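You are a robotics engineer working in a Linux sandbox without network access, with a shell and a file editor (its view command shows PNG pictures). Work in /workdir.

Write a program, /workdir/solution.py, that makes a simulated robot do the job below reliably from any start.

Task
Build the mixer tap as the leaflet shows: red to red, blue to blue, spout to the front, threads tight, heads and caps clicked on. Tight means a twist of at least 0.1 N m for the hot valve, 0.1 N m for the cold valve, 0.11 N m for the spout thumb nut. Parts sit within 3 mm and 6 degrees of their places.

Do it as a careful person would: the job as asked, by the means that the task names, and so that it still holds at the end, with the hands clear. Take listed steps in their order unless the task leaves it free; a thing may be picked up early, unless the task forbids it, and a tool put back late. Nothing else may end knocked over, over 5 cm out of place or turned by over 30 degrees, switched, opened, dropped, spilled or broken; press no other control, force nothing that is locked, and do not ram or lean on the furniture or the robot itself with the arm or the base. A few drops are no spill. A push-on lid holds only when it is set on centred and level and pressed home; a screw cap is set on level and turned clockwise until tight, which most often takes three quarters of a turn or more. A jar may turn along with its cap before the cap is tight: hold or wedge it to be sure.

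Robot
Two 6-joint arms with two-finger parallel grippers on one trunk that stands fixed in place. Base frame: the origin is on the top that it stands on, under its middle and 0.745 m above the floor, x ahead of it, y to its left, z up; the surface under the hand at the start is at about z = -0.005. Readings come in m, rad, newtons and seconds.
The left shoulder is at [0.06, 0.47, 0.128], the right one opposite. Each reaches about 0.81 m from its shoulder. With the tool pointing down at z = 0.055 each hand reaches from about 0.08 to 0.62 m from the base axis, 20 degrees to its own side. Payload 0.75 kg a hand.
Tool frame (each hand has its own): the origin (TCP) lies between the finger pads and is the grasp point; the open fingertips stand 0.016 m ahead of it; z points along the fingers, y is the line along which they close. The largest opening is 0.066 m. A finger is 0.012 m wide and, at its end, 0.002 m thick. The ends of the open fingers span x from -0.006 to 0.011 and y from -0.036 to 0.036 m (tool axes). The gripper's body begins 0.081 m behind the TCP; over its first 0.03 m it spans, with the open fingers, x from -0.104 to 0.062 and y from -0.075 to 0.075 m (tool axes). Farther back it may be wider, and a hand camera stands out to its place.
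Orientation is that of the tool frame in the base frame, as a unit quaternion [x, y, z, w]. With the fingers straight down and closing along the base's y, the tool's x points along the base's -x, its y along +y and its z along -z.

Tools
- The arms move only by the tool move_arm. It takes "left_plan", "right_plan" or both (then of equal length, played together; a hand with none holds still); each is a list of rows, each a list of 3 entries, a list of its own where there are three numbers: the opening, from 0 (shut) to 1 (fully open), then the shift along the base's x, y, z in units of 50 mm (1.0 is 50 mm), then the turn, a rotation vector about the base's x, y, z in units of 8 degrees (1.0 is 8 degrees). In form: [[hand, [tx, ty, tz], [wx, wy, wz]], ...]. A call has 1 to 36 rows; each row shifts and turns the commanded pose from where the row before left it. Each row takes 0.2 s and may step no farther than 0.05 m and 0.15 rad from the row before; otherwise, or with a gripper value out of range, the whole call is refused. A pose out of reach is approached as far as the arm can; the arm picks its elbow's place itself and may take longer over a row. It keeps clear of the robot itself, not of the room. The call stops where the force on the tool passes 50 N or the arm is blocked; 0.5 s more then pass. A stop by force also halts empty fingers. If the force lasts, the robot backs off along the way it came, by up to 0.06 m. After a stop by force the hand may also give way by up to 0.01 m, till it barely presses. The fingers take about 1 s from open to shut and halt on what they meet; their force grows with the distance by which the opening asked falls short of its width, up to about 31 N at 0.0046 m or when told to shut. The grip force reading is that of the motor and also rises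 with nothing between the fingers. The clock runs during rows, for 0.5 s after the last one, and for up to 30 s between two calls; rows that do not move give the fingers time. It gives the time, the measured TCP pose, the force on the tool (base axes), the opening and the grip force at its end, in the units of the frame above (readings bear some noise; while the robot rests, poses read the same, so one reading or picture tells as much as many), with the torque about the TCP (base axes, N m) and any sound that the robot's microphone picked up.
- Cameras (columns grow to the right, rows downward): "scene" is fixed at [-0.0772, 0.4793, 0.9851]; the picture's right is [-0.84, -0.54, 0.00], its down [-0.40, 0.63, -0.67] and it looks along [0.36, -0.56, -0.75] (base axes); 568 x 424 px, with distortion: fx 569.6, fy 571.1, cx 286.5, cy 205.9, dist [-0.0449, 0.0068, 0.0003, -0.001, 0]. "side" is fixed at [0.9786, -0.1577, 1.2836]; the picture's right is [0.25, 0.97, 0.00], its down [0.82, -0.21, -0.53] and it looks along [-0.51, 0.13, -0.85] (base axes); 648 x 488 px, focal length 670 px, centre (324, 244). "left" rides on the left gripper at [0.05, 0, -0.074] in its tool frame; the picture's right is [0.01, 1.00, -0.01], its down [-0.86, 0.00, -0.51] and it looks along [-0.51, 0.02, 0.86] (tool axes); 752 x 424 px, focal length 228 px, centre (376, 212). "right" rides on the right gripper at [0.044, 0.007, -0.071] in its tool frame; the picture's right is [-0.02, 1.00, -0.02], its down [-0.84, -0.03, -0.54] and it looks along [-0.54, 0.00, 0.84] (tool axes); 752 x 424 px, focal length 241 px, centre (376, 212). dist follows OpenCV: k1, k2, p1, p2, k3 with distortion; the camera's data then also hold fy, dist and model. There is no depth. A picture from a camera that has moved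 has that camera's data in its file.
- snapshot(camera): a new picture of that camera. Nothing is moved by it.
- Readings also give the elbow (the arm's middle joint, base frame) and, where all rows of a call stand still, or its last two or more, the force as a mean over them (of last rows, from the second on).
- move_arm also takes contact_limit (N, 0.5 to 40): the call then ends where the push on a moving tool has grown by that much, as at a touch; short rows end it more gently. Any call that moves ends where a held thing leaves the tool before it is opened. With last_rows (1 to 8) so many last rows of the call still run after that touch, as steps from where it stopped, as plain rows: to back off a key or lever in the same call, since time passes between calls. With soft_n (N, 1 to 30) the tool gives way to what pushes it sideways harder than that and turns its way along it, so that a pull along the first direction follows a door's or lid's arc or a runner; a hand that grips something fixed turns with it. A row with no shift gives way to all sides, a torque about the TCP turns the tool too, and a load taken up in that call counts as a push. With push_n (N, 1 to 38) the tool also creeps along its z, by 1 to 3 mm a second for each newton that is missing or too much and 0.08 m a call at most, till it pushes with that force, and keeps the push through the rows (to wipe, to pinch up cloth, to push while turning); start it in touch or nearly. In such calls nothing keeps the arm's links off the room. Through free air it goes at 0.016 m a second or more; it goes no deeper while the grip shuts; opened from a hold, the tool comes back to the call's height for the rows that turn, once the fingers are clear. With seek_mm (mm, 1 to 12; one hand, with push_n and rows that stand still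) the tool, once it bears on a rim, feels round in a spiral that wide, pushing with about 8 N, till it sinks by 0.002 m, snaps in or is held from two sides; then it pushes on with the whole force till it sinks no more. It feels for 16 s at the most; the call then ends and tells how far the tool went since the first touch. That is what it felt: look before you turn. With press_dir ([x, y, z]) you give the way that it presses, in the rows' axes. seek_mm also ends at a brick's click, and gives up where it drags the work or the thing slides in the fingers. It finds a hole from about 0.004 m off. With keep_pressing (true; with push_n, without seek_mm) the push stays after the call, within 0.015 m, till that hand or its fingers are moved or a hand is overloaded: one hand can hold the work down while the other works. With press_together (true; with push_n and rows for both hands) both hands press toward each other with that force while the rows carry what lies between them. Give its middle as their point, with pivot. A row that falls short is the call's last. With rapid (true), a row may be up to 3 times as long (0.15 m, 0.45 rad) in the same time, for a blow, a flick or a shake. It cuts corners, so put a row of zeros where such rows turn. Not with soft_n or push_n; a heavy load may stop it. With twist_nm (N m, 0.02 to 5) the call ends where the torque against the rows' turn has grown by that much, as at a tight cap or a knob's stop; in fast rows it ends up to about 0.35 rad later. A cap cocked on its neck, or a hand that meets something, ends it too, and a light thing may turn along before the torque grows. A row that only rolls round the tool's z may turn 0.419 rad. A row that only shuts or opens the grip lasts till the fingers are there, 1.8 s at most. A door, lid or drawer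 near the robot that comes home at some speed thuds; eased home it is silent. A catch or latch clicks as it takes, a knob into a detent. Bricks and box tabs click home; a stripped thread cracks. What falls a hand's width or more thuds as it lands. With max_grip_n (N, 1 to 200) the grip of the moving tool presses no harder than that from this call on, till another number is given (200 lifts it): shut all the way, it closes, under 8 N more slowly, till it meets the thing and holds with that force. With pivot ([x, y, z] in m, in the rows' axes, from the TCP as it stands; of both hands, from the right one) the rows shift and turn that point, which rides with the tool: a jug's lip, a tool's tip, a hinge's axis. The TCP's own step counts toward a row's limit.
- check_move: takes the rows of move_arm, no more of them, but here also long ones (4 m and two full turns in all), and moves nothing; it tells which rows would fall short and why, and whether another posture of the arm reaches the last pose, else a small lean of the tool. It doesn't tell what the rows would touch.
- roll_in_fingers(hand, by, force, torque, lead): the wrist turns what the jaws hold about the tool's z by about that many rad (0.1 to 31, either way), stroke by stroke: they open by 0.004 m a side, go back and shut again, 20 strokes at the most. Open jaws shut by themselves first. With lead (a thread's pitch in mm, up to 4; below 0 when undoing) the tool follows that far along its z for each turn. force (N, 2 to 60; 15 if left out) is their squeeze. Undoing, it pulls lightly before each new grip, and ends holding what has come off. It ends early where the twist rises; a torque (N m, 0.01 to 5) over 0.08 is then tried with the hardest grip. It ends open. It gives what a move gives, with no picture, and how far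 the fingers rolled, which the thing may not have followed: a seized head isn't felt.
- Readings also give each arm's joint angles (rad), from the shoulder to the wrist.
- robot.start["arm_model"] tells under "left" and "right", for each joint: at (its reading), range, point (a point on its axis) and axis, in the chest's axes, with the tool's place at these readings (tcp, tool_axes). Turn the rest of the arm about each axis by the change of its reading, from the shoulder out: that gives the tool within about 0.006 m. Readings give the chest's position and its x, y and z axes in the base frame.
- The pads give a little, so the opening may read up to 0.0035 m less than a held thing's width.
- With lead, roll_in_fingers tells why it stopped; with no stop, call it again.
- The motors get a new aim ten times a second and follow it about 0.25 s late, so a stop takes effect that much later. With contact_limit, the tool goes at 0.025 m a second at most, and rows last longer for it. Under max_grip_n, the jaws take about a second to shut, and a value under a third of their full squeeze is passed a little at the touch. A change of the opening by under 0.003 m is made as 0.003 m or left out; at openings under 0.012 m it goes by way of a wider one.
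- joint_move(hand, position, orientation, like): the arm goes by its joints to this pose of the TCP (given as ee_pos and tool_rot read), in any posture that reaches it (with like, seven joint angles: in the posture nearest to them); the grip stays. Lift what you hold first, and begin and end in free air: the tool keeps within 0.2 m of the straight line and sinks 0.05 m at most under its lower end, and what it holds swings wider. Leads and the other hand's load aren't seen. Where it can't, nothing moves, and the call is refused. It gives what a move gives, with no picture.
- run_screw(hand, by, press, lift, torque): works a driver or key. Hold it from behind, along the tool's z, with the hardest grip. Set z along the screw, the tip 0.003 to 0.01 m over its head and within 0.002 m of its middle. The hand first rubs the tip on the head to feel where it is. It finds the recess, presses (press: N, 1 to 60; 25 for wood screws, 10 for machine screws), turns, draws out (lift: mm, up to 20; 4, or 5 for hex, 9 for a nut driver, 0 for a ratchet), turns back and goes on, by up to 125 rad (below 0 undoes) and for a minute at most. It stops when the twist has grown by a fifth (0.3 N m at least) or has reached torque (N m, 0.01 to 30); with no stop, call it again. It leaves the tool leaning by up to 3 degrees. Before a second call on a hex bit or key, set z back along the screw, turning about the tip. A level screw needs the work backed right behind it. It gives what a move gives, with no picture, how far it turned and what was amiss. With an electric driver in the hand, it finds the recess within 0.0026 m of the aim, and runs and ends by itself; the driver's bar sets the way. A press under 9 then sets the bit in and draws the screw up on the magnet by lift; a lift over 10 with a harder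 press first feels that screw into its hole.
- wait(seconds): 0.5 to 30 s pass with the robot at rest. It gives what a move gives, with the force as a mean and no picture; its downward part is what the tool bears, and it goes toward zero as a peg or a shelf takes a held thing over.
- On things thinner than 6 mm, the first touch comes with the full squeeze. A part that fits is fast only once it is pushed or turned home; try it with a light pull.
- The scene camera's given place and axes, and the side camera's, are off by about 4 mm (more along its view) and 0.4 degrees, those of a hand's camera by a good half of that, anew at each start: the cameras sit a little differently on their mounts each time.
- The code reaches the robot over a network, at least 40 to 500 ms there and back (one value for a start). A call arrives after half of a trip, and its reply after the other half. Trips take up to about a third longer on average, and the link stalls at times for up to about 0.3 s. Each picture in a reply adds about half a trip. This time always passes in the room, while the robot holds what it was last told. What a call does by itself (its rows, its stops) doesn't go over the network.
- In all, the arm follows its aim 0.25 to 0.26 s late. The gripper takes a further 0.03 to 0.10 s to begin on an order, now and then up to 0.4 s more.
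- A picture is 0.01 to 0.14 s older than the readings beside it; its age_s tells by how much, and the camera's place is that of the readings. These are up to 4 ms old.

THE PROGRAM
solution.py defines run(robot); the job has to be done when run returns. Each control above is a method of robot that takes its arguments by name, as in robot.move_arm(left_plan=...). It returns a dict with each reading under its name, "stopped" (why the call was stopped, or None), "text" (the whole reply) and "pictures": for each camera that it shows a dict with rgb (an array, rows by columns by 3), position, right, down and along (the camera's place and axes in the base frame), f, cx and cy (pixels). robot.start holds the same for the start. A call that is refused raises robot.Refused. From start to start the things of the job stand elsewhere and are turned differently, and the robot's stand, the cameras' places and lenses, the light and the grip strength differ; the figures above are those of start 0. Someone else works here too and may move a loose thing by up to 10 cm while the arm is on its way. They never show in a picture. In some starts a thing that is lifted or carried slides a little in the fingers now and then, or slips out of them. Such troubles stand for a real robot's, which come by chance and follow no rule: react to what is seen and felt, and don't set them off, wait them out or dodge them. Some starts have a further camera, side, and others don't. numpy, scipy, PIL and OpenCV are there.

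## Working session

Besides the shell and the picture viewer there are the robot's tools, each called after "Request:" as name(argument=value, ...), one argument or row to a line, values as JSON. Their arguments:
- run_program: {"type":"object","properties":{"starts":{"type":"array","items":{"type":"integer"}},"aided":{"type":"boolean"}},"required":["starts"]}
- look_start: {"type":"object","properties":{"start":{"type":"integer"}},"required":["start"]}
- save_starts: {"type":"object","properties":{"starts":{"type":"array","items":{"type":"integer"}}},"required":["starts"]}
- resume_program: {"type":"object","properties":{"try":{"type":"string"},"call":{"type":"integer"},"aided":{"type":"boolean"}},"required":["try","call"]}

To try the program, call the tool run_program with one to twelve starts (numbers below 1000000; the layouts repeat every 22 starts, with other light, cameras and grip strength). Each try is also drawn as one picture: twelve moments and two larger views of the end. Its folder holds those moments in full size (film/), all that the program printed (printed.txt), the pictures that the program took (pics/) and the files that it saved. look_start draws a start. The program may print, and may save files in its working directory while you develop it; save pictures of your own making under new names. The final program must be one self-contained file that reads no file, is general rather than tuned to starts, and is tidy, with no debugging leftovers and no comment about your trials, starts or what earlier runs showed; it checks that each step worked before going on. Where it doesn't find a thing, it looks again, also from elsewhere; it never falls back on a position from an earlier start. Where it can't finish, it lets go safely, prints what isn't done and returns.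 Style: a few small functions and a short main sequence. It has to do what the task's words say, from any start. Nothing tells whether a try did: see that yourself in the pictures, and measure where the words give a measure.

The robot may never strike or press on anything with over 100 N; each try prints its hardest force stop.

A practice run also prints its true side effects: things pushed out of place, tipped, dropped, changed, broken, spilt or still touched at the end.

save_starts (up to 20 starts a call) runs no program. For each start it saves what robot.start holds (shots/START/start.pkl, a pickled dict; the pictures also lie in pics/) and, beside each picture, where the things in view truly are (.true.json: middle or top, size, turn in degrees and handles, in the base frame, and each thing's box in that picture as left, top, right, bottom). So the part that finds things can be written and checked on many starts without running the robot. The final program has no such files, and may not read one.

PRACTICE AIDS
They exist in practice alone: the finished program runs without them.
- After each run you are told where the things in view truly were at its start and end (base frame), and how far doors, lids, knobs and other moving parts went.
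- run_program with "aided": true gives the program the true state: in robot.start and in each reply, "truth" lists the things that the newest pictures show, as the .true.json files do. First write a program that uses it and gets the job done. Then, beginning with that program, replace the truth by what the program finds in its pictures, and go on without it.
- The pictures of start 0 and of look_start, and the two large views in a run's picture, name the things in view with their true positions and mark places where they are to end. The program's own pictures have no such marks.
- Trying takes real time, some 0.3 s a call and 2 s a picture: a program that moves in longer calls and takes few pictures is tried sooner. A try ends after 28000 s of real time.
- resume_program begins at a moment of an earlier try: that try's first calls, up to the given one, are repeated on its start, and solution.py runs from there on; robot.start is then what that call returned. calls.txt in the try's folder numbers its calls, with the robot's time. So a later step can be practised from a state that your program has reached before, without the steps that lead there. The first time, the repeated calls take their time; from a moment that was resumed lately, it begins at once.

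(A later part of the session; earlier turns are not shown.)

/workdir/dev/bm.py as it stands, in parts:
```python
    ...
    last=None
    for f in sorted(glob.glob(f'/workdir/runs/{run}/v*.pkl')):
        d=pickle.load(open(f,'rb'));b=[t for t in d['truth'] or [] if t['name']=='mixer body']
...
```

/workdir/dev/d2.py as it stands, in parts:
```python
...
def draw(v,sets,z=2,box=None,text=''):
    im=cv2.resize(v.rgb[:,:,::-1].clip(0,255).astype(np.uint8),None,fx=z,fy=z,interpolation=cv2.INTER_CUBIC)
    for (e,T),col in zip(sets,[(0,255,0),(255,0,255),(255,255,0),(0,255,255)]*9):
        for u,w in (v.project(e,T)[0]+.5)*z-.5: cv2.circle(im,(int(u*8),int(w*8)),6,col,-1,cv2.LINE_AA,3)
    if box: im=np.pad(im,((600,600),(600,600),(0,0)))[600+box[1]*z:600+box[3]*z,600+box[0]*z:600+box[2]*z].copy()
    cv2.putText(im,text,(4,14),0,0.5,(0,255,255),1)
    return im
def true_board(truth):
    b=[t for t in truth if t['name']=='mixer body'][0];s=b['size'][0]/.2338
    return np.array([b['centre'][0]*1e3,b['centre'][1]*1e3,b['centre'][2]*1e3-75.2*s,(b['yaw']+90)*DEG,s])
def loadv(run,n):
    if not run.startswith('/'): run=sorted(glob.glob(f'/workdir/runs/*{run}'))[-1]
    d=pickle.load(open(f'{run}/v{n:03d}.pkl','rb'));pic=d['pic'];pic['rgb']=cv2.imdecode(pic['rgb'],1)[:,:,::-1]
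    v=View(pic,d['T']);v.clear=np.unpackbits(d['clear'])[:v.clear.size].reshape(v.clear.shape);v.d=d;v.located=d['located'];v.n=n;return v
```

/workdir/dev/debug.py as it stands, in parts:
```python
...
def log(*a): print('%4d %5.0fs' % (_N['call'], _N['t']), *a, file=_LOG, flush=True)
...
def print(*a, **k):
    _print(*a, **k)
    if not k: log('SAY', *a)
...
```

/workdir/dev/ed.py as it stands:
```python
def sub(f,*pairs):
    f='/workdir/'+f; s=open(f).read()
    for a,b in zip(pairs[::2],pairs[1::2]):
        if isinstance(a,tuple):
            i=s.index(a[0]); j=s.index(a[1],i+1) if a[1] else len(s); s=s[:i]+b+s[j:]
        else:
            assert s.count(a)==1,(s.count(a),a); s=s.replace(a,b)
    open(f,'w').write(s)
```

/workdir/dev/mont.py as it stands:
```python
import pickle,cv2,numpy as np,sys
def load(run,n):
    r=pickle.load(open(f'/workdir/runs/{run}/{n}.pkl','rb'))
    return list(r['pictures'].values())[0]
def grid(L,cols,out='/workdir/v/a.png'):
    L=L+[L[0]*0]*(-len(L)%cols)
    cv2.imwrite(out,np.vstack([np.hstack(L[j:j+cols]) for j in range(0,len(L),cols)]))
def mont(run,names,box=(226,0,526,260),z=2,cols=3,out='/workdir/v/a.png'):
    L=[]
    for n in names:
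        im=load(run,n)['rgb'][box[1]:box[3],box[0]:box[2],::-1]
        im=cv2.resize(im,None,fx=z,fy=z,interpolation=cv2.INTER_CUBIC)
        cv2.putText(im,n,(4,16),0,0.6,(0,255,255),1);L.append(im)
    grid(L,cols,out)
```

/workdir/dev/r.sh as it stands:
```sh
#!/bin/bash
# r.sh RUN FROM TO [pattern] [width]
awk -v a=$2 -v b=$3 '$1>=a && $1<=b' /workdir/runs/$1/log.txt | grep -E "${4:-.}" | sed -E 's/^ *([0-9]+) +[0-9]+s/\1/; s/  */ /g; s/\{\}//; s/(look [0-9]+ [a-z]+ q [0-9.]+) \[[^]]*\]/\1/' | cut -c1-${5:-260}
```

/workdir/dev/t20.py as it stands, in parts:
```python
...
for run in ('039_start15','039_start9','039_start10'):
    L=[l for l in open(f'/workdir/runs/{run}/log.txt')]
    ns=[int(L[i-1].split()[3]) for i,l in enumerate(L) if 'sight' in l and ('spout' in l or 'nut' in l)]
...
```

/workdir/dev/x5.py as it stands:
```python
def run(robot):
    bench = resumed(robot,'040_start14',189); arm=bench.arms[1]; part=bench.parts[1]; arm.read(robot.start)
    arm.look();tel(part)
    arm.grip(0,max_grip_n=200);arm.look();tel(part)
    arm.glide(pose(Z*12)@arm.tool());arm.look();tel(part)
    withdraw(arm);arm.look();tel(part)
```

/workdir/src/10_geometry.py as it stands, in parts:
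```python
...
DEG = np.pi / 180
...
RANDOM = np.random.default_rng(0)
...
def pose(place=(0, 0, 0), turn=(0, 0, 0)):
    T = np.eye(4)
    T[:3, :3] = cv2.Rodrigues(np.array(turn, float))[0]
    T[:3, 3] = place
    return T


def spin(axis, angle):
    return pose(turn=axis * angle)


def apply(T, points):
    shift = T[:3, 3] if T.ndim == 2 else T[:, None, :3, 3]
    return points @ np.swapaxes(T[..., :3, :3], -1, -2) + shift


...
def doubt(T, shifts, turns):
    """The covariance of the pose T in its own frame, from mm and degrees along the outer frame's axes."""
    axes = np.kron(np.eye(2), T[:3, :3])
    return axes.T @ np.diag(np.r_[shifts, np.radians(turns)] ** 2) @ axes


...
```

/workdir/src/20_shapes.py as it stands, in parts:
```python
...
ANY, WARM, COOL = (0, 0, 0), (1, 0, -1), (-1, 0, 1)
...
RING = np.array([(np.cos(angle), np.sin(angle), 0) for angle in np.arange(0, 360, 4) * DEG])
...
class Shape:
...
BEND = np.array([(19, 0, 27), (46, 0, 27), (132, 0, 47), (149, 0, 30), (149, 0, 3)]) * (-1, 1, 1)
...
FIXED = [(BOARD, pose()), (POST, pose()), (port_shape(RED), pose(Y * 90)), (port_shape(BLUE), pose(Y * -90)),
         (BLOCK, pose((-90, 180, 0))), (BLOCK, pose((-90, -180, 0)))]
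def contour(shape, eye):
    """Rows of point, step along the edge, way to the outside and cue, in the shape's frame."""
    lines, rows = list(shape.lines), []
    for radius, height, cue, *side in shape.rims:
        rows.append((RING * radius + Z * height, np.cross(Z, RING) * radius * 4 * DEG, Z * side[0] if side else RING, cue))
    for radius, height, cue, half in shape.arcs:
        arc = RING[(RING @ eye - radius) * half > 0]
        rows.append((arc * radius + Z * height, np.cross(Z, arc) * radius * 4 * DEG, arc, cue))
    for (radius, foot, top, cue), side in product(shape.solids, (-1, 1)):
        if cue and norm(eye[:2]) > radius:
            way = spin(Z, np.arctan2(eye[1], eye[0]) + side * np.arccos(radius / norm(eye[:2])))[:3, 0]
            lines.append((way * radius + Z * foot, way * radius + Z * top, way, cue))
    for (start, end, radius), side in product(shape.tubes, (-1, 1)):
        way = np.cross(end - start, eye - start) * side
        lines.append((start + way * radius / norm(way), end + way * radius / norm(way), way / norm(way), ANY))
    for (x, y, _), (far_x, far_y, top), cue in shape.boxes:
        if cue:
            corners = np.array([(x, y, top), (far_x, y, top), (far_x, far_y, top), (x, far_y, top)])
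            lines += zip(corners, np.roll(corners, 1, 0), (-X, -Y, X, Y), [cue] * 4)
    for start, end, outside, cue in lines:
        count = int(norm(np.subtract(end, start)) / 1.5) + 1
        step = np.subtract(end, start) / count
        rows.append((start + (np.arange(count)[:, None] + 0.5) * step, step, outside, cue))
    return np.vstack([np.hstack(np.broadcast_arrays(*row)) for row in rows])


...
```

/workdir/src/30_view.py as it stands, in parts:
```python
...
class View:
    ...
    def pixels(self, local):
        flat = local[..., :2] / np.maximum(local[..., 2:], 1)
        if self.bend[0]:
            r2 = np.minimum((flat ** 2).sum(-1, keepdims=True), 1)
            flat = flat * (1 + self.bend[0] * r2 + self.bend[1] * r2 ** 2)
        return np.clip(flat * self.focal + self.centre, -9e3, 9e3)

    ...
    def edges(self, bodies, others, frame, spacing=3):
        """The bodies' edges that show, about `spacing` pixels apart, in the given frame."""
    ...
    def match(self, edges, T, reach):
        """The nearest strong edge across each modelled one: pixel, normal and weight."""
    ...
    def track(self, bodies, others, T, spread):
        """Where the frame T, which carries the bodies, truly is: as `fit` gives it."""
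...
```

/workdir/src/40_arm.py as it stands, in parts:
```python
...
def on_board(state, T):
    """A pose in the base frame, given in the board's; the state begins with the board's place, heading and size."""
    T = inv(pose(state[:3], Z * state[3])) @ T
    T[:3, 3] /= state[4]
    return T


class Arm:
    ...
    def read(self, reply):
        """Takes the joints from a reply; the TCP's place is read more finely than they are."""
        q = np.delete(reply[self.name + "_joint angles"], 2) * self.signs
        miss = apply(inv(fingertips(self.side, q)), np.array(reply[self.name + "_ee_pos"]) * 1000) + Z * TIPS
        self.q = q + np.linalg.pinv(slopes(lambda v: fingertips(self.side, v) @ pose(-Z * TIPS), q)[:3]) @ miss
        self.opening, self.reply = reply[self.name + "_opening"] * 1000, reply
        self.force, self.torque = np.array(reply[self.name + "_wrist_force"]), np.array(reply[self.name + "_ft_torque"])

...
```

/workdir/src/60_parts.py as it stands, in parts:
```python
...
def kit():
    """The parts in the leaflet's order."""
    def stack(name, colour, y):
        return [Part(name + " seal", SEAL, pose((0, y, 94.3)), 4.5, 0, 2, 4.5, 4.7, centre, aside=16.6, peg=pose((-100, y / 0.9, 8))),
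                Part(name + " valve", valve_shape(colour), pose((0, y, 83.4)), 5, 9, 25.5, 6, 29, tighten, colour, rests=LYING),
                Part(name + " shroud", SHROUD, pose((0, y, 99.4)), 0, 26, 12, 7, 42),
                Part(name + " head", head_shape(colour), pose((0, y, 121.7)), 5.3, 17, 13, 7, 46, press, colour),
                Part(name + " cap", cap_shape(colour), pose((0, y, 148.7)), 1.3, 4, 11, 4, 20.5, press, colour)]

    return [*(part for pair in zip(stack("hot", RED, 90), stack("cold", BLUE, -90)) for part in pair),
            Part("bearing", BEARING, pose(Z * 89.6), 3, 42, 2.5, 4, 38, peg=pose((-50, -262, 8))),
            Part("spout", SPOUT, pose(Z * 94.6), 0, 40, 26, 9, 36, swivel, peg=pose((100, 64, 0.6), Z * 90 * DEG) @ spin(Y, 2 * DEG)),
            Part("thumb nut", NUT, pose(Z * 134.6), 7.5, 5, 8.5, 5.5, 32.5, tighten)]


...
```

```bash
cd /workdir; N=$(grep -m1 "PLAN spout" runs/043_start16/log.txt | awk '{print $1}'); dev/r.sh 043_start16 $N $((N+75)) "." 220; dev/r.sh 043_start16 $((N+75)) 2000 "PLAN|SAY|TRUE|FOUND|!|sight" 150 | head -60
```

```text
1200 look 146 right q 0.68 tool [ -0.9 -1.8 130.2]
1200 sight [0.1 -0.4 92.5 lean 0.5 to -129] -> [-0.4 -1.0 89.6 lean 1.7 to -115] q 0.78 bearing
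1200 TRUE bearing [-0.1 -1. 91.1] foot 88.6 tilt 0 yaw 182
1200 DONE bearing
1200 FINAL bearing [-0.1 -1. 91.1] foot 88.6 tilt 0 yaw 182
1200 PLAN spout [100.0 64.0 0.6 lean 2.0 to 90] cost 1.9 left hand [2.0 0.0 -16.6 lean 10.0 to 180] q [-1. 0.8 0.9 0.1 1.5 0.3] to [0.0 0.0 94.6 lean 0.0 to 0] 0.6s
1206 look 147 left q 0.73 tool [101.7 59.7 69.1]
1206 sight [100.0 64.0 0.6 lean 2.0 to 90] -> [100.3 62.7 -1.5 lean 1.3 to 73] q 0.51 spout
1208 look 148 left q 0.61 tool [100.3 63.3 36.4]
1208 sight [100.3 62.7 -1.5 lean 1.3 to 73] -> [100.7 62.5 -2.5 lean 1.1 to 61] q 0.57 spout
1211 creep -0.7 0.8 7.6 | -0.8 1.2 3.1 | 0.3 -0.6 0.2
1213 grip 0.0 {'max_grip_n': 200} -> 35.2 33.0 tool [101.6 61.6 14.4] scale 1.001
1219 look 149 left q 0.63 tool [100.3 62.4 50.6]
1219 inspect [1.7 0.1 -16.9 lean 10.6 to -179] -> [3.2 -0.3 -15.9 lean 13.7 to 179] q 0.52 0.58 open 35.2 at [99.6 62.0 34.4 lean 3.2 to 77]
1224 look 150 left q 0.65 tool [ -0.9 -0.9 187.3]
1224 inspect [3.2 -0.3 -15.9 lean 13.7 to 179] -> [3.9 -2.0 -15.2 lean 14.9 to 172] q 0.53 0.53 open 35.2 at [-1.6 0.3 171.5 lean 1.4 to 16]
1226 creep -0.7 -1.4 3.1 | -0.8 -1.0 -0.2
1227 look 151 left q 0.66 tool [ 0.1 -2.5 156.5]
1227 inspect [3.9 -2.0 -15.2 lean 14.9 to 172] -> [4.0 -2.4 -15.2 lean 15.1 to 170] q 0.66 0.54 open 34.9 at [-0.4 -0.7 140.6 lean 1.0 to -65]
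1231 creep -0.4 -0.7 5.0 | -1.4 2.1 3.7 | -0.4 0.2 6.1 | -0.5 0.3 3.4 | -0.3 0.1 0.4
1235 sink -0.3 -0.0 41.4 | -0.5 0.5 39.2 | -0.5 0.5 39.2 | -0.5 0.7 39.1 | -1.8 3.2 44.6
1237 look 152 left q 0.63 tool [ 1.1 1. 174.9]
1237 inspect [4.0 -2.4 -15.2 lean 15.1 to 170] -> [3.8 -2.4 -15.6 lean 14.4 to 169] q 0.52 0.61 open 34.9 at [1.1 2.6 158.7 lean 0.9 to 178]
1242 creep 1.8 1.0 11.5 | 0.9 0.1 8.8 | 0.7 0.0 7.4 | 0.1 0.1 6.4 | -0.7 0.7 -0.6
1243 look 153 left q 0.64 tool [ -0.1 -0.8 156.2]
1243 inspect [3.8 -2.4 -15.6 lean 14.4 to 169] -> [4.0 -2.7 -15.4 lean 14.7 to 167] q 0.64 0.53 open 34.9 at [-0.7 1.1 140.2 lean 0.6 to -70]
1259 creep -1.9 1.1 4.6 | -1.8 -0.3 5.0 | -1.8 0.3 1.7 | -1.8 0.0 1.6 | -2.0 -0.2 1.9 | -1.7 -0.3 3.1 | -1.9 -0.7 2.9 | -2.2 -1.3 2.6 | -2.2 -1.2 2.3 | -2.0 -0.8 2.3 | -1.9 -0.8 2.3 | -1.7 -0.1 1.1 | -0.8 -0.3 2.1 | -0.8
1263 sink -0.9 -0.5 42.0 | -0.8 0.0 39.3 | -0.9 0.0 39.2 | -0.9 0.2 39.1 | -0.8 0.3 46.3
1265 look 154 left q 0.62 tool [ 10. -0.1 172.1]
1265 inspect [4.0 -2.7 -15.4 lean 14.7 to 167] -> [4.7 -2.9 -15.1 lean 15.9 to 167] q 0.59 0.61 open 34.9 at [8.9 1.6 156.1 lean 0.4 to 22]
1274 creep 12.7 1.8 5.8 | 10.6 0.6 5.9 | 8.4 0.6 5.9 | 4.5 0.2 5.7 | 3.2 -0.0 6.1 | 1.6 -1.5 5.0 | -1.7 -1.1 1.7 | -1.5 -0.9 -2.6 | -0.7 -0.2 -4.6
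1275 look 155 left q 0.61 tool [ 0.2 -1.6 152.4]
1275 inspect [4.7 -2.9 -15.1 lean 15.9 to 167] -> [4.6 -3.0 -15.2 lean 15.6 to 165] q 0.61 0.60 open 34.9 at [-0.5 0.4 136.4 lean 1.4 to -139]
1337 TRUE spout [-68. -1. 163.7] foot 130.9 tilt 10 yaw 0
1337 SAY spout: it does not go in
1356 sight [89.6 260.0 5.0 lean 0.8 to 131] -> [90.1 261.1 0.2 lean 4.7 to 173] q 0.61 spout
1356 PLAN spout [90.1 261.1 0.2 lean 4.7 to 173] cost 1.6 left hand [6.4 0.0 -15.4 lean 20.0 to 180] q [-0.6 0.3 1.9 -0.2 1. -0.9] to [0.0 0.0 94.6 le
1361 sight [90.1 261.1 0.2 lean 4.7 to 173] -> [91.0 261.4 -0.3 lean 5.1 to 170] q 0.69 spout
1363 sight [91.0 261.4 -0.3 lean 5.1 to 170] -> [92.1 261.5 0.4 lean 5.4 to 170] q 0.54 spout
1442 sight [-4.3 -0.5 123.4 lean 0.7 to 92] -> [-6.4 0.3 122.6 lean 2.8 to -11] q 0.71 spout
1442 TRUE spout [-72.9 0.4 145.8] foot 113.0 tilt 8 yaw 0
1442 PLAN spout [-6.4 0.3 122.6 lean 2.8 to -11] cost 1.0 right hand [2.0 0.0 -16.6 lean 10.0 to 180] q [1. 0.6 0.9 0.2 1.8 1. ] to [0.0 0.0 94.6 lean
1449 sight [-6.4 0.3 122.6 lean 2.8 to -11] -> [-6.5 1.3 122.8 lean 3.2 to -5] q 0.69 spout
1451 sight [-6.5 1.3 122.8 lean 3.2 to -5] -> [-6.2 0.8 123.2 lean 3.1 to -6] q 0.73 spout
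1598 TRUE spout [-68.9 0. 154.8] foot 122.0 tilt 17 yaw 0
1598 SAY spout: it does not go in
1618 sight [39.4 -230.0 4.7 lean 0.5 to 14] -> [38.6 -229.3 -0.3 lean 1.6 to -3] q 0.64 spout
1618 PLAN spout [38.6 -229.3 -0.3 lean 1.6 to -3] cost 1.0 right hand [-2.5 0.0 -17.0 lean 0.0 to 180] q [ 0.6 0.2 2. -0. 1. 0. ] to [0.0 0.0 94.6 lea
1621 sight [38.6 -229.3 -0.3 lean 1.6 to -3] -> [39.4 -229.5 0.5 lean 0.5 to 29] q 0.42 spout
1623 sight [39.4 -229.5 0.5 lean 0.5 to 29] -> none q 0.41 spout
1623 TRUE spout [ -29.1 -230.1 20.5] foot -12.4 tilt 13 yaw 0
1623 SAY spout: it is not where it should be
1667 FOUND spout [-139.1 -223.1 41.4 lean 160.5 to -80]
1667 TRUE spout [ -29.1 -230.1 20.5] foot -12.4 tilt 13 yaw 0
1667 PLAN spout [-139.1 -223.1 41.4 lean 160.5 to -80] cost inf inf 42.9 31.1 18.1 37.6 14.7 68.2 28.8 528.2 32.1 76.6 27.6 22.2 44.0 21.8 454.0 inf 1
1670 sight [-139.1 -223.1 41.4 lean 160.5 to -80] -> [-137.6 -221.6 41.5 lean 160.6 to -79] q 0.50 spout
1672 sight [-137.6 -221.6 41.5 lean 160.6 to -79] -> [-136.2 -222.9 41.5 lean 159.8 to -75] q 0.35 spout
1681 TRUE spout [ -29.1 -230.1 20.5] foot -12.4 tilt 13 yaw 0
1681 SAY spout: the fingers missed it
1688 sight [-136.2 -222.9 41.5 lean 159.8 to -75] -> [-136.2 -219.9 35.7 lean 157.4 to -102] q 0.54 spout
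1688 PLAN spout [-136.2 -219.9 35.7 lean 157.4 to -102] cost inf inf 80.8 31.1 45.0 37.9 41.7 66.1 54.3 535.3 62.8 78.7 53.8 21.9 62.9 21.9 550.1 inf 
1694 sight [-136.2 -219.9 35.7 lean 157.4 to -102] -> [-124.5 -220.4 35.5 lean 157.4 to -88] q 0.40 spout
1696 sight [-124.5 -220.4 35.5 lean 157.4 to -88] -> [-124.2 -221.6 35.7 lean 155.9 to -87] q 0.46 spout
1702 TRUE spout [ -28.3 -232.2 20.5] foot -12.4 tilt 13 yaw 1
1702 SAY spout: the fingers missed it
1709 sight [-124.2 -221.6 35.7 lean 155.9 to -87] -> [-123.6 -221.0 35.5 lean 157.0 to -84] q 0.50 spout
1709 PLAN spout [-123.6 -221.0 35.5 lean 157.0 to -84] cost inf inf 90.4 31.1 71.3 37.9 67.1 66.7 73.5 533.0 79.2 77.3 74.1 22.0 68.0 21.9 558.6 inf 1
1712 ! move_arm ['stops so far: 1, the hardest at 61 N', 'stopped in row 7 (right hand): the force on the tool passed its limit at 61 N (the readings 
1712 TRUE spout [ -26.3 -232.4 20.5] foot -12.4 tilt 13 yaw 1
1712 SAY spout: stopped in row 7 (right hand): the force on the tool passed its limit at 61 N (the readings are from after the stop); the commanded po
1713 ! joint_move ['stops so far: 1, the hardest at 61 N']
1714 ! move_arm ['stops so far: 1, the hardest at 61 N']
1715 ! move_arm ['stops so far: 1, the hardest at 61 N']
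1716 ! move_arm ['stops so far: 1, the hardest at 61 N']
1717 ! move_arm ['stops so far: 1, the hardest at 61 N']
1718 ! move_arm ['stops so far: 1, the hardest at 61 N']
1719 sight [-123.6 -221.0 35.5 lean 157.0 to -84] -> [-123.8 -219.1 35.0 lean 158.0 to -82] q 0.55 spout
1719 PLAN spout [-123.8 -219.1 35.0 lean 158.0 to -82] cost inf inf 90.1 31.1 67.3 37.8 63.9 67.8 68.8 531.6 78.8 78.0 76.9 22.1 74.1 21.8 557.2 inf 1
1720 ! move_arm ['stops so far: 1, the hardest at 61 N']
1721 ! joint_move ['stops so far: 1, the hardest at 61 N']
1722 ! move_arm ['stops so far: 1, the hardest at 61 N']
1723 sight [-123.8 -219.1 35.0 lean 158.0 to -82] -> [-124.0 -220.7 35.1 lean 157.9 to -82] q 0.50 spout
1724 ! move_arm ['stops so far: 1, the hardest at 61 N']
1725 sight [-124.0 -220.7 35.1 lean 157.9 to -82] -> [-123.9 -220.5 35.2 lean 157.5 to -80] q 0.50 spout
1726 ! move_arm ['stops so far: 1, the hardest at 61 N']
1727 ! move_arm ['stops so far: 1, the hardest at 61 N']
1728 ! move_arm ['stops so far: 1, the hardest at 61 N']
1729 ! move_arm ['stops so far: 1, the hardest at 61 N']
1730 ! move_arm ['stops so far: 1, the hardest at 61 N']
1731 ! move_arm ['stops so far: 1, the hardest at 61 N']
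1731 TRUE spout [ -26.3 -232.4 20.5] foot -12.4 tilt 13 yaw 1
1731 SAY spout: the fingers missed it
1732 ! joint_move ['stops so far: 1, the hardest at 61 N']
```

```bash
cd /workdir/dev; cat s.py c.py; cat > tr.py <<'E'
# tr.py RUN word from to : truth of a part in each view
from d2 import *
np.set_printoptions(precision=1)
run=sorted(glob.glob(f'/workdir/runs/*{sys.argv[1]}'))[-1];tb=None
for n in range(max(1,int(sys.argv[3])-6),int(sys.argv[4])+1):
    d=pickle.load(open(f'{run}/v{n:03d}.pkl','rb'))
    try: tb=true_board(d['truth'])
    except IndexError: pass
    for t in d['truth']:
        if t['name'].endswith(sys.argv[2]) and n>=int(sys.argv[3]): print(n,on_board(tb,pose(np.array(t['centre'])*1e3))[:3,3],'size',np.array(t['size'])*1e3/tb[4],'tilt',t['tilt'],'yaw %.0f'%(t['yaw']+90-tb[3]/DEG),'tool',d['tool'][:3,3],'axes',np.round(d['tool'][:3,0],2).tolist(),np.round(d['tool'][:3,1],2).tolist())
E
python tr.py 043_start16 "swivel spout" 147 158; python s.py 043_start16 1 f 148 149 150 151
```

```text
from d2 import *
# s.py run zoom box views... : model overlay
run=sys.argv[1];z=int(sys.argv[2]);box={'f':(0,0,752,424),'c':(256,60,496,300),'w':(196,20,556,340),'n':(296,110,456,270)}[sys.argv[3][0]]
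L=[];K=kit()
for a in sys.argv[4:]:
    if ':' in a: run,a=a.split(':')
    v=loadv(run,int(a));B=[(p.shape,T) for p,T in zip(K,v.d['poses']) if T is not None]
    sets=[(v.edges(FIXED,B,pose(),5),pose())]+([(v.edges(B,FIXED,pose(),5),pose())] if B else [])
    L.append(draw(v,[] if sys.argv[3][1:] else sets,z,box,a))
grid(L,max(1,1510//L[0].shape[1]))
from d2 import *
# c.py zoom half run:view:part ... : crops round a part with its model
K=kit();L=[];z=int(sys.argv[1]);h=int(sys.argv[2])
for a in sys.argv[3:]:
    *r,n,i=a.split(':');run=r[0] if r else run;i=int(i)
    v=loadv(run,int(n));T=v.d['poses'][i];T=K[i].seat if T is None else T
    u,w=v.pixels(apply(inv(v.T),apply(T,Z*K[i].hold))).astype(int)
    L.append(draw(v,[(v.edges([(K[i].shape,T)],FIXED,pose(),6),pose())],z,(u-h,w-h,u+h,w+h),run+':'+n))
grid(L,max(1,1510//L[0].shape[1]) if len(L)*L[0].shape[1]>1510 else len(L))
147 [100.4  -5.8  30.4] size [ 35.8 175.1  65.7] tilt 2 yaw 90 tool [101.7  59.7  69.1] axes [-0.26, 0.96, 0.15] [0.97, 0.26, -0.01]
148 [100.4  -5.8  30.4] size [ 35.8 175.1  65.7] tilt 2 yaw 90 tool [100.3  63.3  36.4] axes [-0.27, 0.95, 0.16] [0.96, 0.27, -0.01]
149 [99.5 -4.7 65.3] size [ 35.8 175.1  65.7] tilt 3 yaw 90 tool [100.3  62.4  50.6] axes [-0.26, 0.95, 0.19] [0.96, 0.27, -0.02]
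150 [-68.9   0.  196.6] size [ 35.8 175.1  65.7] tilt 7 yaw 1 tool [ -0.9  -0.9 187.3] axes [0.93, 0.28, 0.23] [0.28, -0.96, 0.04]
151 [-68.   -1.  164.7] size [ 35.8 175.1  65.7] tilt 9 yaw 0 tool [  0.1  -2.5 156.5] axes [0.93, 0.27, 0.25] [0.27, -0.96, 0.03]
152 [-66.7   2.8 181.7] size [ 35.8 175.1  65.7] tilt 10 yaw 0 tool [  1.1   1.  174.9] axes [0.93, 0.27, 0.26] [0.27, -0.96, 0.05]
153 [-67.9  -0.1 163.7] size [ 35.8 175.1  65.7] tilt 9 yaw 1 tool [ -0.1  -0.8 156.2] axes [0.93, 0.28, 0.25] [0.28, -0.96, 0.04]
154 [-59.   -0.8 178.7] size [ 35.8 175.1  65.7] tilt 10 yaw 2 tool [ 10.   -0.1 172.1] axes [0.92, 0.29, 0.26] [0.29, -0.96, 0.06]
155 [-68.1  -2.  157.8] size [ 35.8 175.1  65.7] tilt 11 yaw 2 tool [  0.2  -1.6 152.4] axes [0.92, 0.29, 0.28] [0.28, -0.96, 0.06]
156 [-57.7   2.1 181.7] size [ 35.8 175.1  65.7] tilt 11 yaw 2 tool [ 11.1   2.8 175.6] axes [0.92, 0.3, 0.27] [0.29, -0.96, 0.07]
157 [-64.   -1.4 175.7] size [ 35.8 175.1  65.7] tilt 11 yaw 1 tool [  4.6  -1.6 169.8] axes [0.92, 0.28, 0.26] [0.27, -0.96, 0.07]
158 [-66.8   1.8 183.6] size [ 35.8 175.1  65.7] tilt 10 yaw 0 tool [  1.7   1.1 176.9] axes [0.93, 0.27, 0.25] [0.26, -0.96, 0.06]
```

View /workdir/v/a.png

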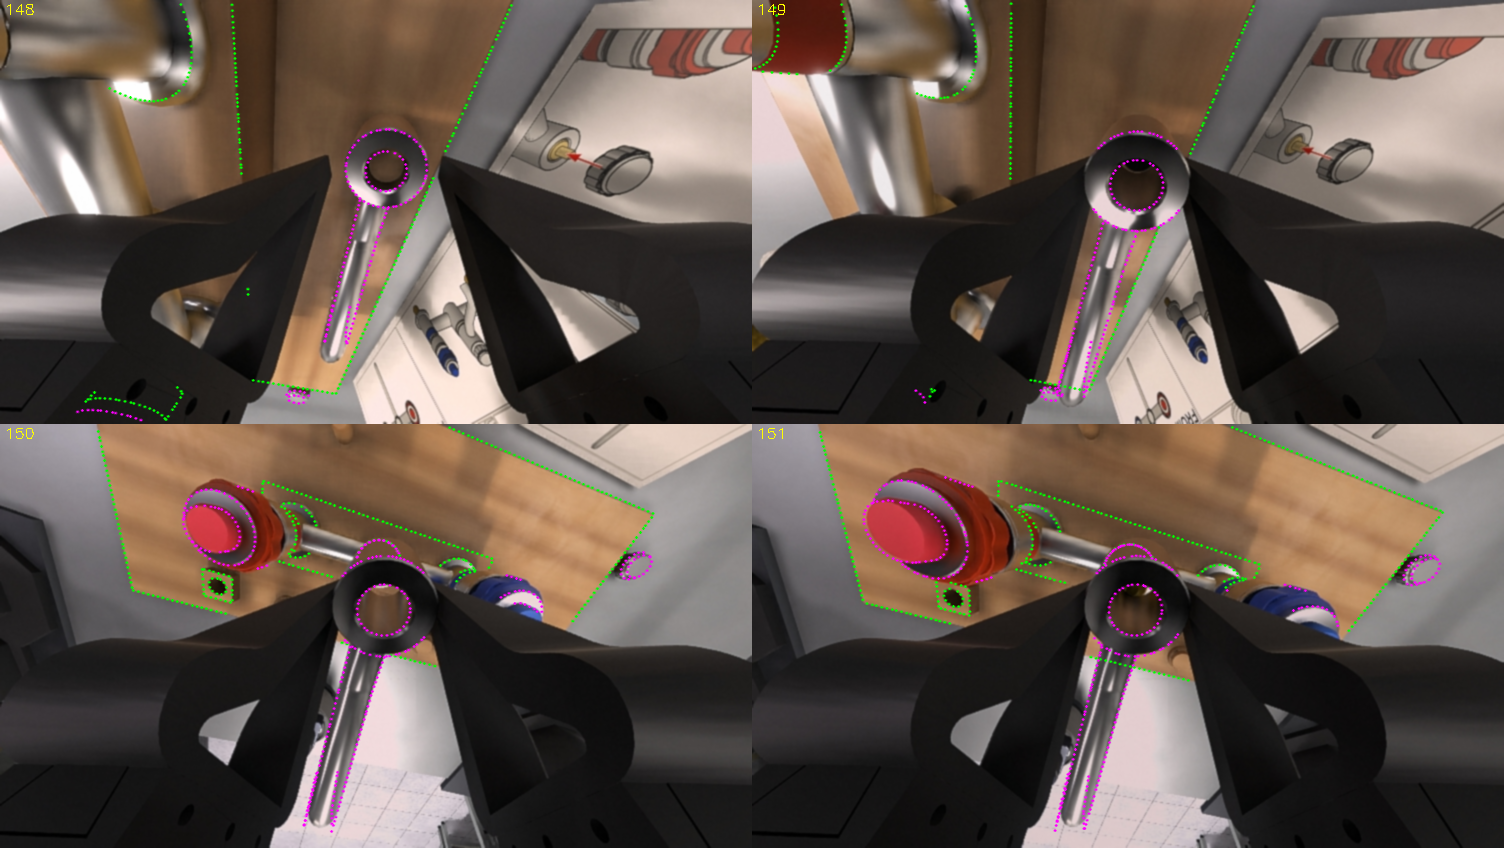

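```bash
cd /workdir/dev; python tr.py 043_start13 "swivel spout" 133 135; cat > t29.py <<'E'
from d2 import *
ims=[]
g=np.moveaxis(np.mgrid[80:-20:-.25,:1,25:-175:-.25],0,-1)[:,0][...,::-1]
for n in (133,134,138,139,135,140):
    v=loadv('043_start13',n);T=pose((0,0,94.6),Z*-1.5*DEG)@spin(Y,-2*DEG)
    im=cv2.remap(v.rgb[:,:,::-1].copy(),v.pixels(apply(inv(v.T)@T,g)).astype(np.float32),None,cv2.INTER_CUBIC).clip(0,255).astype(np.uint8)
    for x in range(-160,21,20): cv2.putText(im,str(x),((25-x)*4-10,10),0,.35,(0,255,255));im[::8,(25-x)*4]=(0,255,255)
    for z in range(0,80,20): cv2.putText(im,str(z),(0,(80-z)*4),0,.35,(0,255,255));im[(80-z)*4,::8]=(0,255,255)
    for p in BEND: cv2.circle(im,(int((25-p[0])*4),int((80-p[2])*4)),3,(255,0,255),-1)
    ims.append(im)
grid(ims[:4],2)
E
python t29.py
```

```text
133 [-70.6   1.9 125.4] size [ 36.3 175.1  65.1] tilt 2 yaw -1 tool [ -0.7  99.3 200. ] axes [-0.28, 0.96, 0.0] [0.96, 0.28, 0.0]
134 [-70.6   1.9 125.4] size [ 36.3 175.1  65.1] tilt 2 yaw -1 tool [-125.5  201.2  202.1] axes [-1.0, -0.07, 0.0] [-0.07, 1.0, -0.0]
135 [-70.6   1.9 125.4] size [ 36.3 175.1  65.1] tilt 2 yaw -1 tool [-63.  280.1 202.1] axes [-0.36, 0.93, -0.01] [0.93, 0.36, 0.01]
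```

View /workdir/v/a.png

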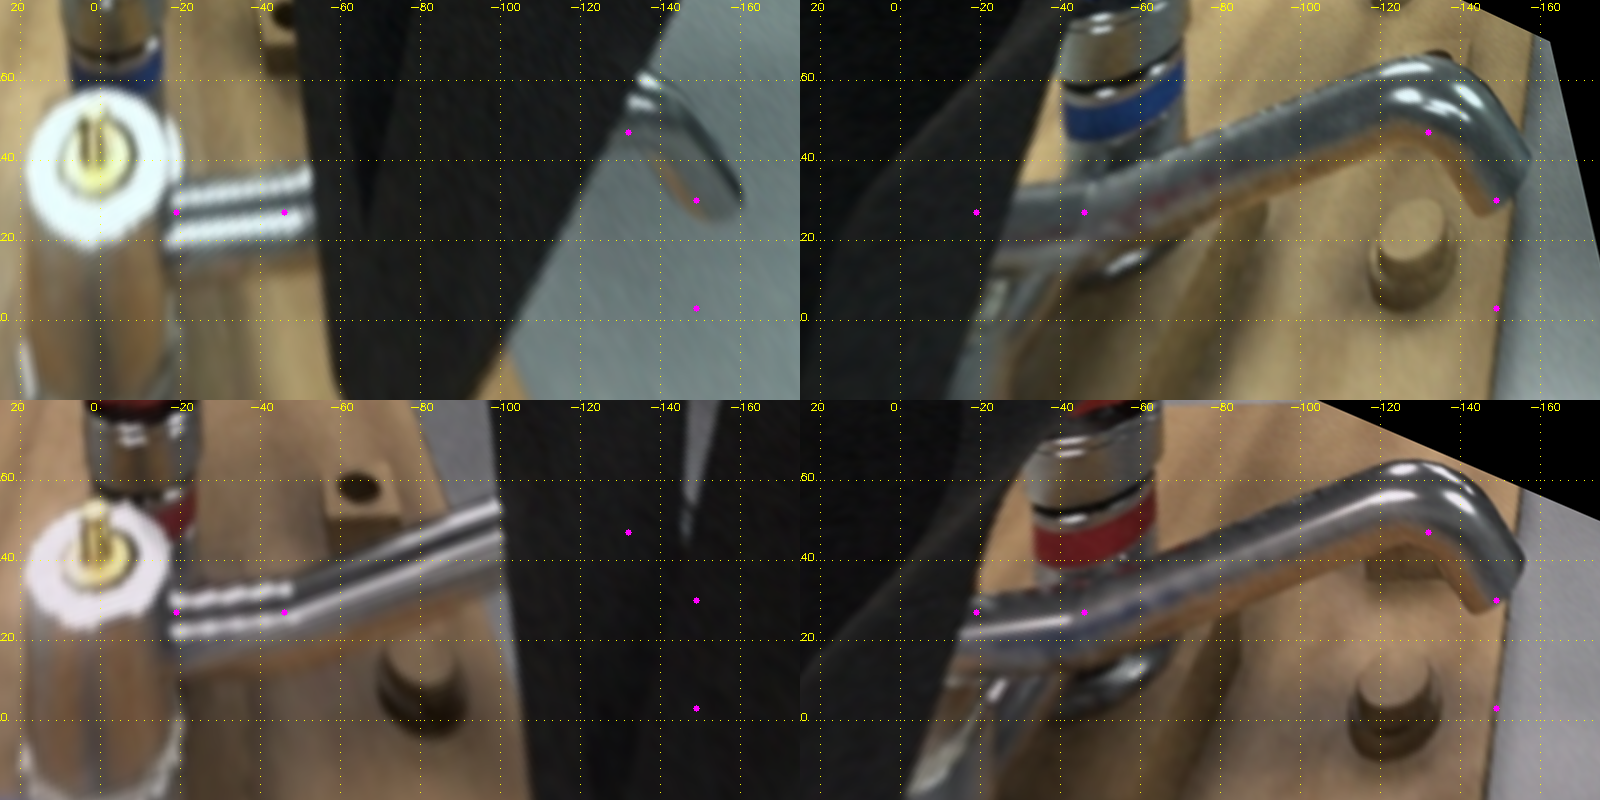

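```bash
cd /workdir/dev; cat > e.py <<'E'
from ed import sub
sub('src/20_shapes.py',
('BEND = ','ROOM = '),'''BEND = np.array([(19, 0, 21), (47, 0, 23), (126, 0, 57), (138, 0, 52), (151, 0, 33)]) * (-1, 1, 1)
SPOUT = Shape([(18.2, 0, 39, None)], [(18.2, 39, ANY), (9.3, 39, ANY)], tubes=[(a, b, 7) for a, b in zip(BEND, BEND[1:])])
''',
'''    for (x, y, _), (far_x''','''    for (start, knee, radius), (_, end, _) in zip(shape.tubes, shape.tubes[1:]):
        along, *across = np.linalg.svd([eye - knee])[2]
        arc = RING[::3, :2] @ across
        arc = arc[(arc @ (knee - start) > 0) & (arc @ (knee - end) > 0)]
        rows.append((knee + arc * radius, np.cross(along, arc) * radius * 12 * DEG, arc, ANY))
    for (x, y, _), (far_x''')
sub('src/60_parts.py','spin(Y, 2 * DEG)','spin(Y, -2 * DEG)')
E
python e.py; cat > t30.py <<'E'
from d2 import *
from scipy.optimize import least_squares
import os
V=[]
for run in ('043_start13','043_start11','043_start12','043_start14','040_start1','040_start15','043_start16'):
    tb=None
    for f in sorted(glob.glob(f'/workdir/runs/{run}/v*.pkl')):
        d=pickle.load(open(f,'rb'))
        try: tb=true_board(d['truth'])
        except IndexError: pass
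        t=[t for t in d['truth'] if t['name']=='swivel spout'];T=d['poses'][11]
        if not t or T is None or t[0]['tilt']!=2 or not d['located'] or tb is None: continue
        c=on_board(tb,pose(np.array(t[0]['centre'])*1e3))[:3,3]
        foot=np.array((0,0,94.9)) if c[2]>100 else np.array((100,64,.6))
        if abs(c[2]-foot[2]-30.2)>1.5 or (c[2]<100 and RANDOM.random()>.12): continue
        T=pose(foot,Z*np.arctan2(*(foot-c)[1::-1]))@spin(Y,-2*DEG)
        v=loadv(run,int(f[-7:-4]));v.B=FIXED+[(p.shape,P) for p,P in zip(kit()[:10],d['poses']) if P is not None]
        if len(v.edges([(Shape(tubes=SPOUT.tubes),T)],v.B,T))>70: V.append((v,T,run+str(c[2]>100)));v.log=None
        if sum(k.startswith(run) for *_,k in V)>26: break
keys=sorted({k for *_,k in V});print(len(V),keys)
x=np.r_[BEND[:,::2].ravel(),7,np.zeros(len(keys)*2)]
def shape(x):
    B=np.insert(x[:10].reshape(5,2),1,0,1);return Shape(tubes=[(a,b,x[10]) for a,b in zip(B,B[1:])])
def TT(x,T,k): i=11+2*keys.index(k);return T@pose((x[i+1],0,0),Z*x[i]*DEG)
for reach in (4,3,2,2):
    R=[]
    for v,T,k in V:
        T=TT(x,T,k);uv,n,w=v.match(v.edges([(shape(x),T)],v.B+[(Shape(SPOUT.solids),T)],T),T,reach)
        ray=np.c_[(uv-v.centre)/v.focal,np.ones(len(uv))]@v.T[:3,:3].T;R.append((ray/norm(ray,axis=1)[:,None],w))
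    def res(x):
        out=[(x[0]+19)*10*np.ones(1),x[11:]]
        for (v,T,k),(ray,w) in zip(V,R):
            T=inv(TT(x,T,k));e=apply(T,v.T[:3,3]);r=ray@T[:3,:3].T;D=[]
            for a,b,rad in shape(x).tubes:
                A=(a-e)-r*(r@(a-e))[:,None];Bv=(b-a)-r*(r@(b-a))[:,None]
                s=(-(A*Bv).sum(1)/(Bv**2).sum(1)).clip(0,1);D.append(norm(A+s[:,None]*Bv,axis=1)-rad)
            out.append(np.min(D,0)*w**.5)
        return np.concatenate(out)
    r=least_squares(res,x,loss='cauchy',f_scale=.5,max_nfev=15);x=r.x;print(x[:11],np.median(abs(r.fun)))
print(x[11:])
E
python t30.py
```

```text
113 ['040_start15False', '040_start15True', '040_start1False', '040_start1True', '043_start11False', '043_start11True', '043_start12False', '043_start12True', '043_start13False', '043_start13True', '043_start14True', '043_start16False']
[ -19.     17.86  -42.25   21.19 -123.42   57.09 -135.7    55.09 -149.45   37.67    6.96] 0.7226228705957769
[ -19.     17.42  -39.07   20.38 -122.33   57.26 -135.55   55.65 -145.63   42.83    6.93] 0.5224307931516429
[ -19.     17.59  -36.66   19.84 -122.48   57.21 -136.05   55.77 -142.74   47.12    6.93] 0.3945847664933713
[ -19.     11.27 -101.99   19.19 -191.2    57.18 -205.04   55.8  -208.02   51.46    6.93] 0.3600496092307282
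[ 0.19 67.83  0.23 73.28  0.48 65.85  0.42 72.65  0.43 52.51  0.1  69.21 -0.39 63.46  0.64 82.04 -0.27 66.1  -0.13 69.34 -0.17 74.04  0.26 68.25]
```

```bash
cd /workdir/dev; sed -i 's/^BEND = .*/BEND = np.array([(19, 0, 18), (43, 0, 21.5), (123, 0, 57.2), (136, 0, 55.5), (151, 0, 35)]) * (-1, 1, 1)/' ../src/20_shapes.py; cat > t31.py <<'E'
# spout fits against the truth
from d2 import *
ims=[]
for run in ('043_start13','043_start11','043_start12','043_start14','040_start1','040_start15','040_start17','043_start16'):
    L=open(f'/workdir/runs/{run}/log.txt').read().split('PLAN spout')[1].split('TRUE spout')[0].split('\n')
    ns=[int(l.split()[3]) for l in L if ' look ' in l][:7];out=[]
    for n in ns:
        v=loadv(run,n);T=v.d['poses'][11];t=[t for t in v.d['truth'] if t['name']=='swivel spout'][0]
        H=T@pose(Z*26)
        F,_,q=max((v.track([(SPOUT,T)],[],H,doubt(H,(2,2,2),(6,6,3))) for _ in range(2)),key=itemgetter(2));F=F@pose(-Z*26)
        out.append('%d: %.1f/%.1f q%.2f'%(t['tilt'],np.arcsin(F[2,0])/DEG,np.arcsin(F[2,1])/DEG,q))
        if n==ns[3] and len(ims)<8: ims.append(draw(v,[(v.edges([(SPOUT,F)],[],F,5),F)],1,(190,0,566,424),run))
    print(run,' | '.join(out))
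grid(ims,4)
E
python t31.py
```

```text
043_start13 2: 2.8/2.0 q0.60 | 2: -2.7/-6.2 q0.57 | 2: 4.3/-2.9 q0.49 | 3: 1.6/-2.7 q0.63 | 3: 1.3/-3.6 q0.62 | 2: 2.3/-3.3 q0.66
043_start11 2: -1.2/0.0 q0.69 | 2: 0.5/0.2 q0.65 | 6: 5.8/2.4 q0.76 | 1: 2.5/4.4 q0.63 | 1: -0.1/-0.2 q0.61 | 2: -0.9/-0.1 q0.62
043_start12 2: 7.6/6.1 q0.61 | 2: -1.0/-4.4 q0.70 | 1: 7.8/4.8 q0.64 | 3: 2.3/-3.8 q0.71 | 5: 0.1/-1.6 q0.71 | 2: 7.9/-3.4 q0.70
043_start14 2: 4.1/-4.1 q0.67 | 2: 4.3/-5.1 q0.62 | 1: 10.4/5.0 q0.63 | 3: 5.2/-4.4 q0.59 | 4: 3.3/-5.1 q0.64 | 2: 6.3/-0.4 q0.65
040_start1 2: 3.8/-4.2 q0.64 | 2: 3.5/-4.4 q0.64 | 3: 1.3/-1.5 q0.63 | 4: 4.0/-3.1 q0.59 | 1: 1.7/-2.2 q0.62 | 2: 2.1/-2.8 q0.70
040_start15 2: 1.4/-4.0 q0.70 | 2: -1.6/-4.7 q0.66 | 3: 4.1/2.1 q0.49 | 1: -2.2/3.0 q0.51 | 1: 0.9/0.1 q0.57 | 2: 5.9/-1.4 q0.62
040_start17 2: 1.1/-3.9 q0.71 | 2: -3.3/-5.3 q0.56 | 4: -1.2/-2.1 q0.43 | 4: -0.2/-9.0 q0.51 | 1: 0.6/0.1 q0.56 | 2: 2.4/-3.7 q0.68
043_start16 2: 1.6/-3.8 q0.69 | 2: 3.3/-7.4 q0.55 | 3: 6.4/4.3 q0.58 | 7: 5.4/-6.8 q0.64 | 9: 8.2/-5.0 q0.64 | 10: 9.0/-6.1 q0.65 | 9: 7.6/-6.1 q0.64
```

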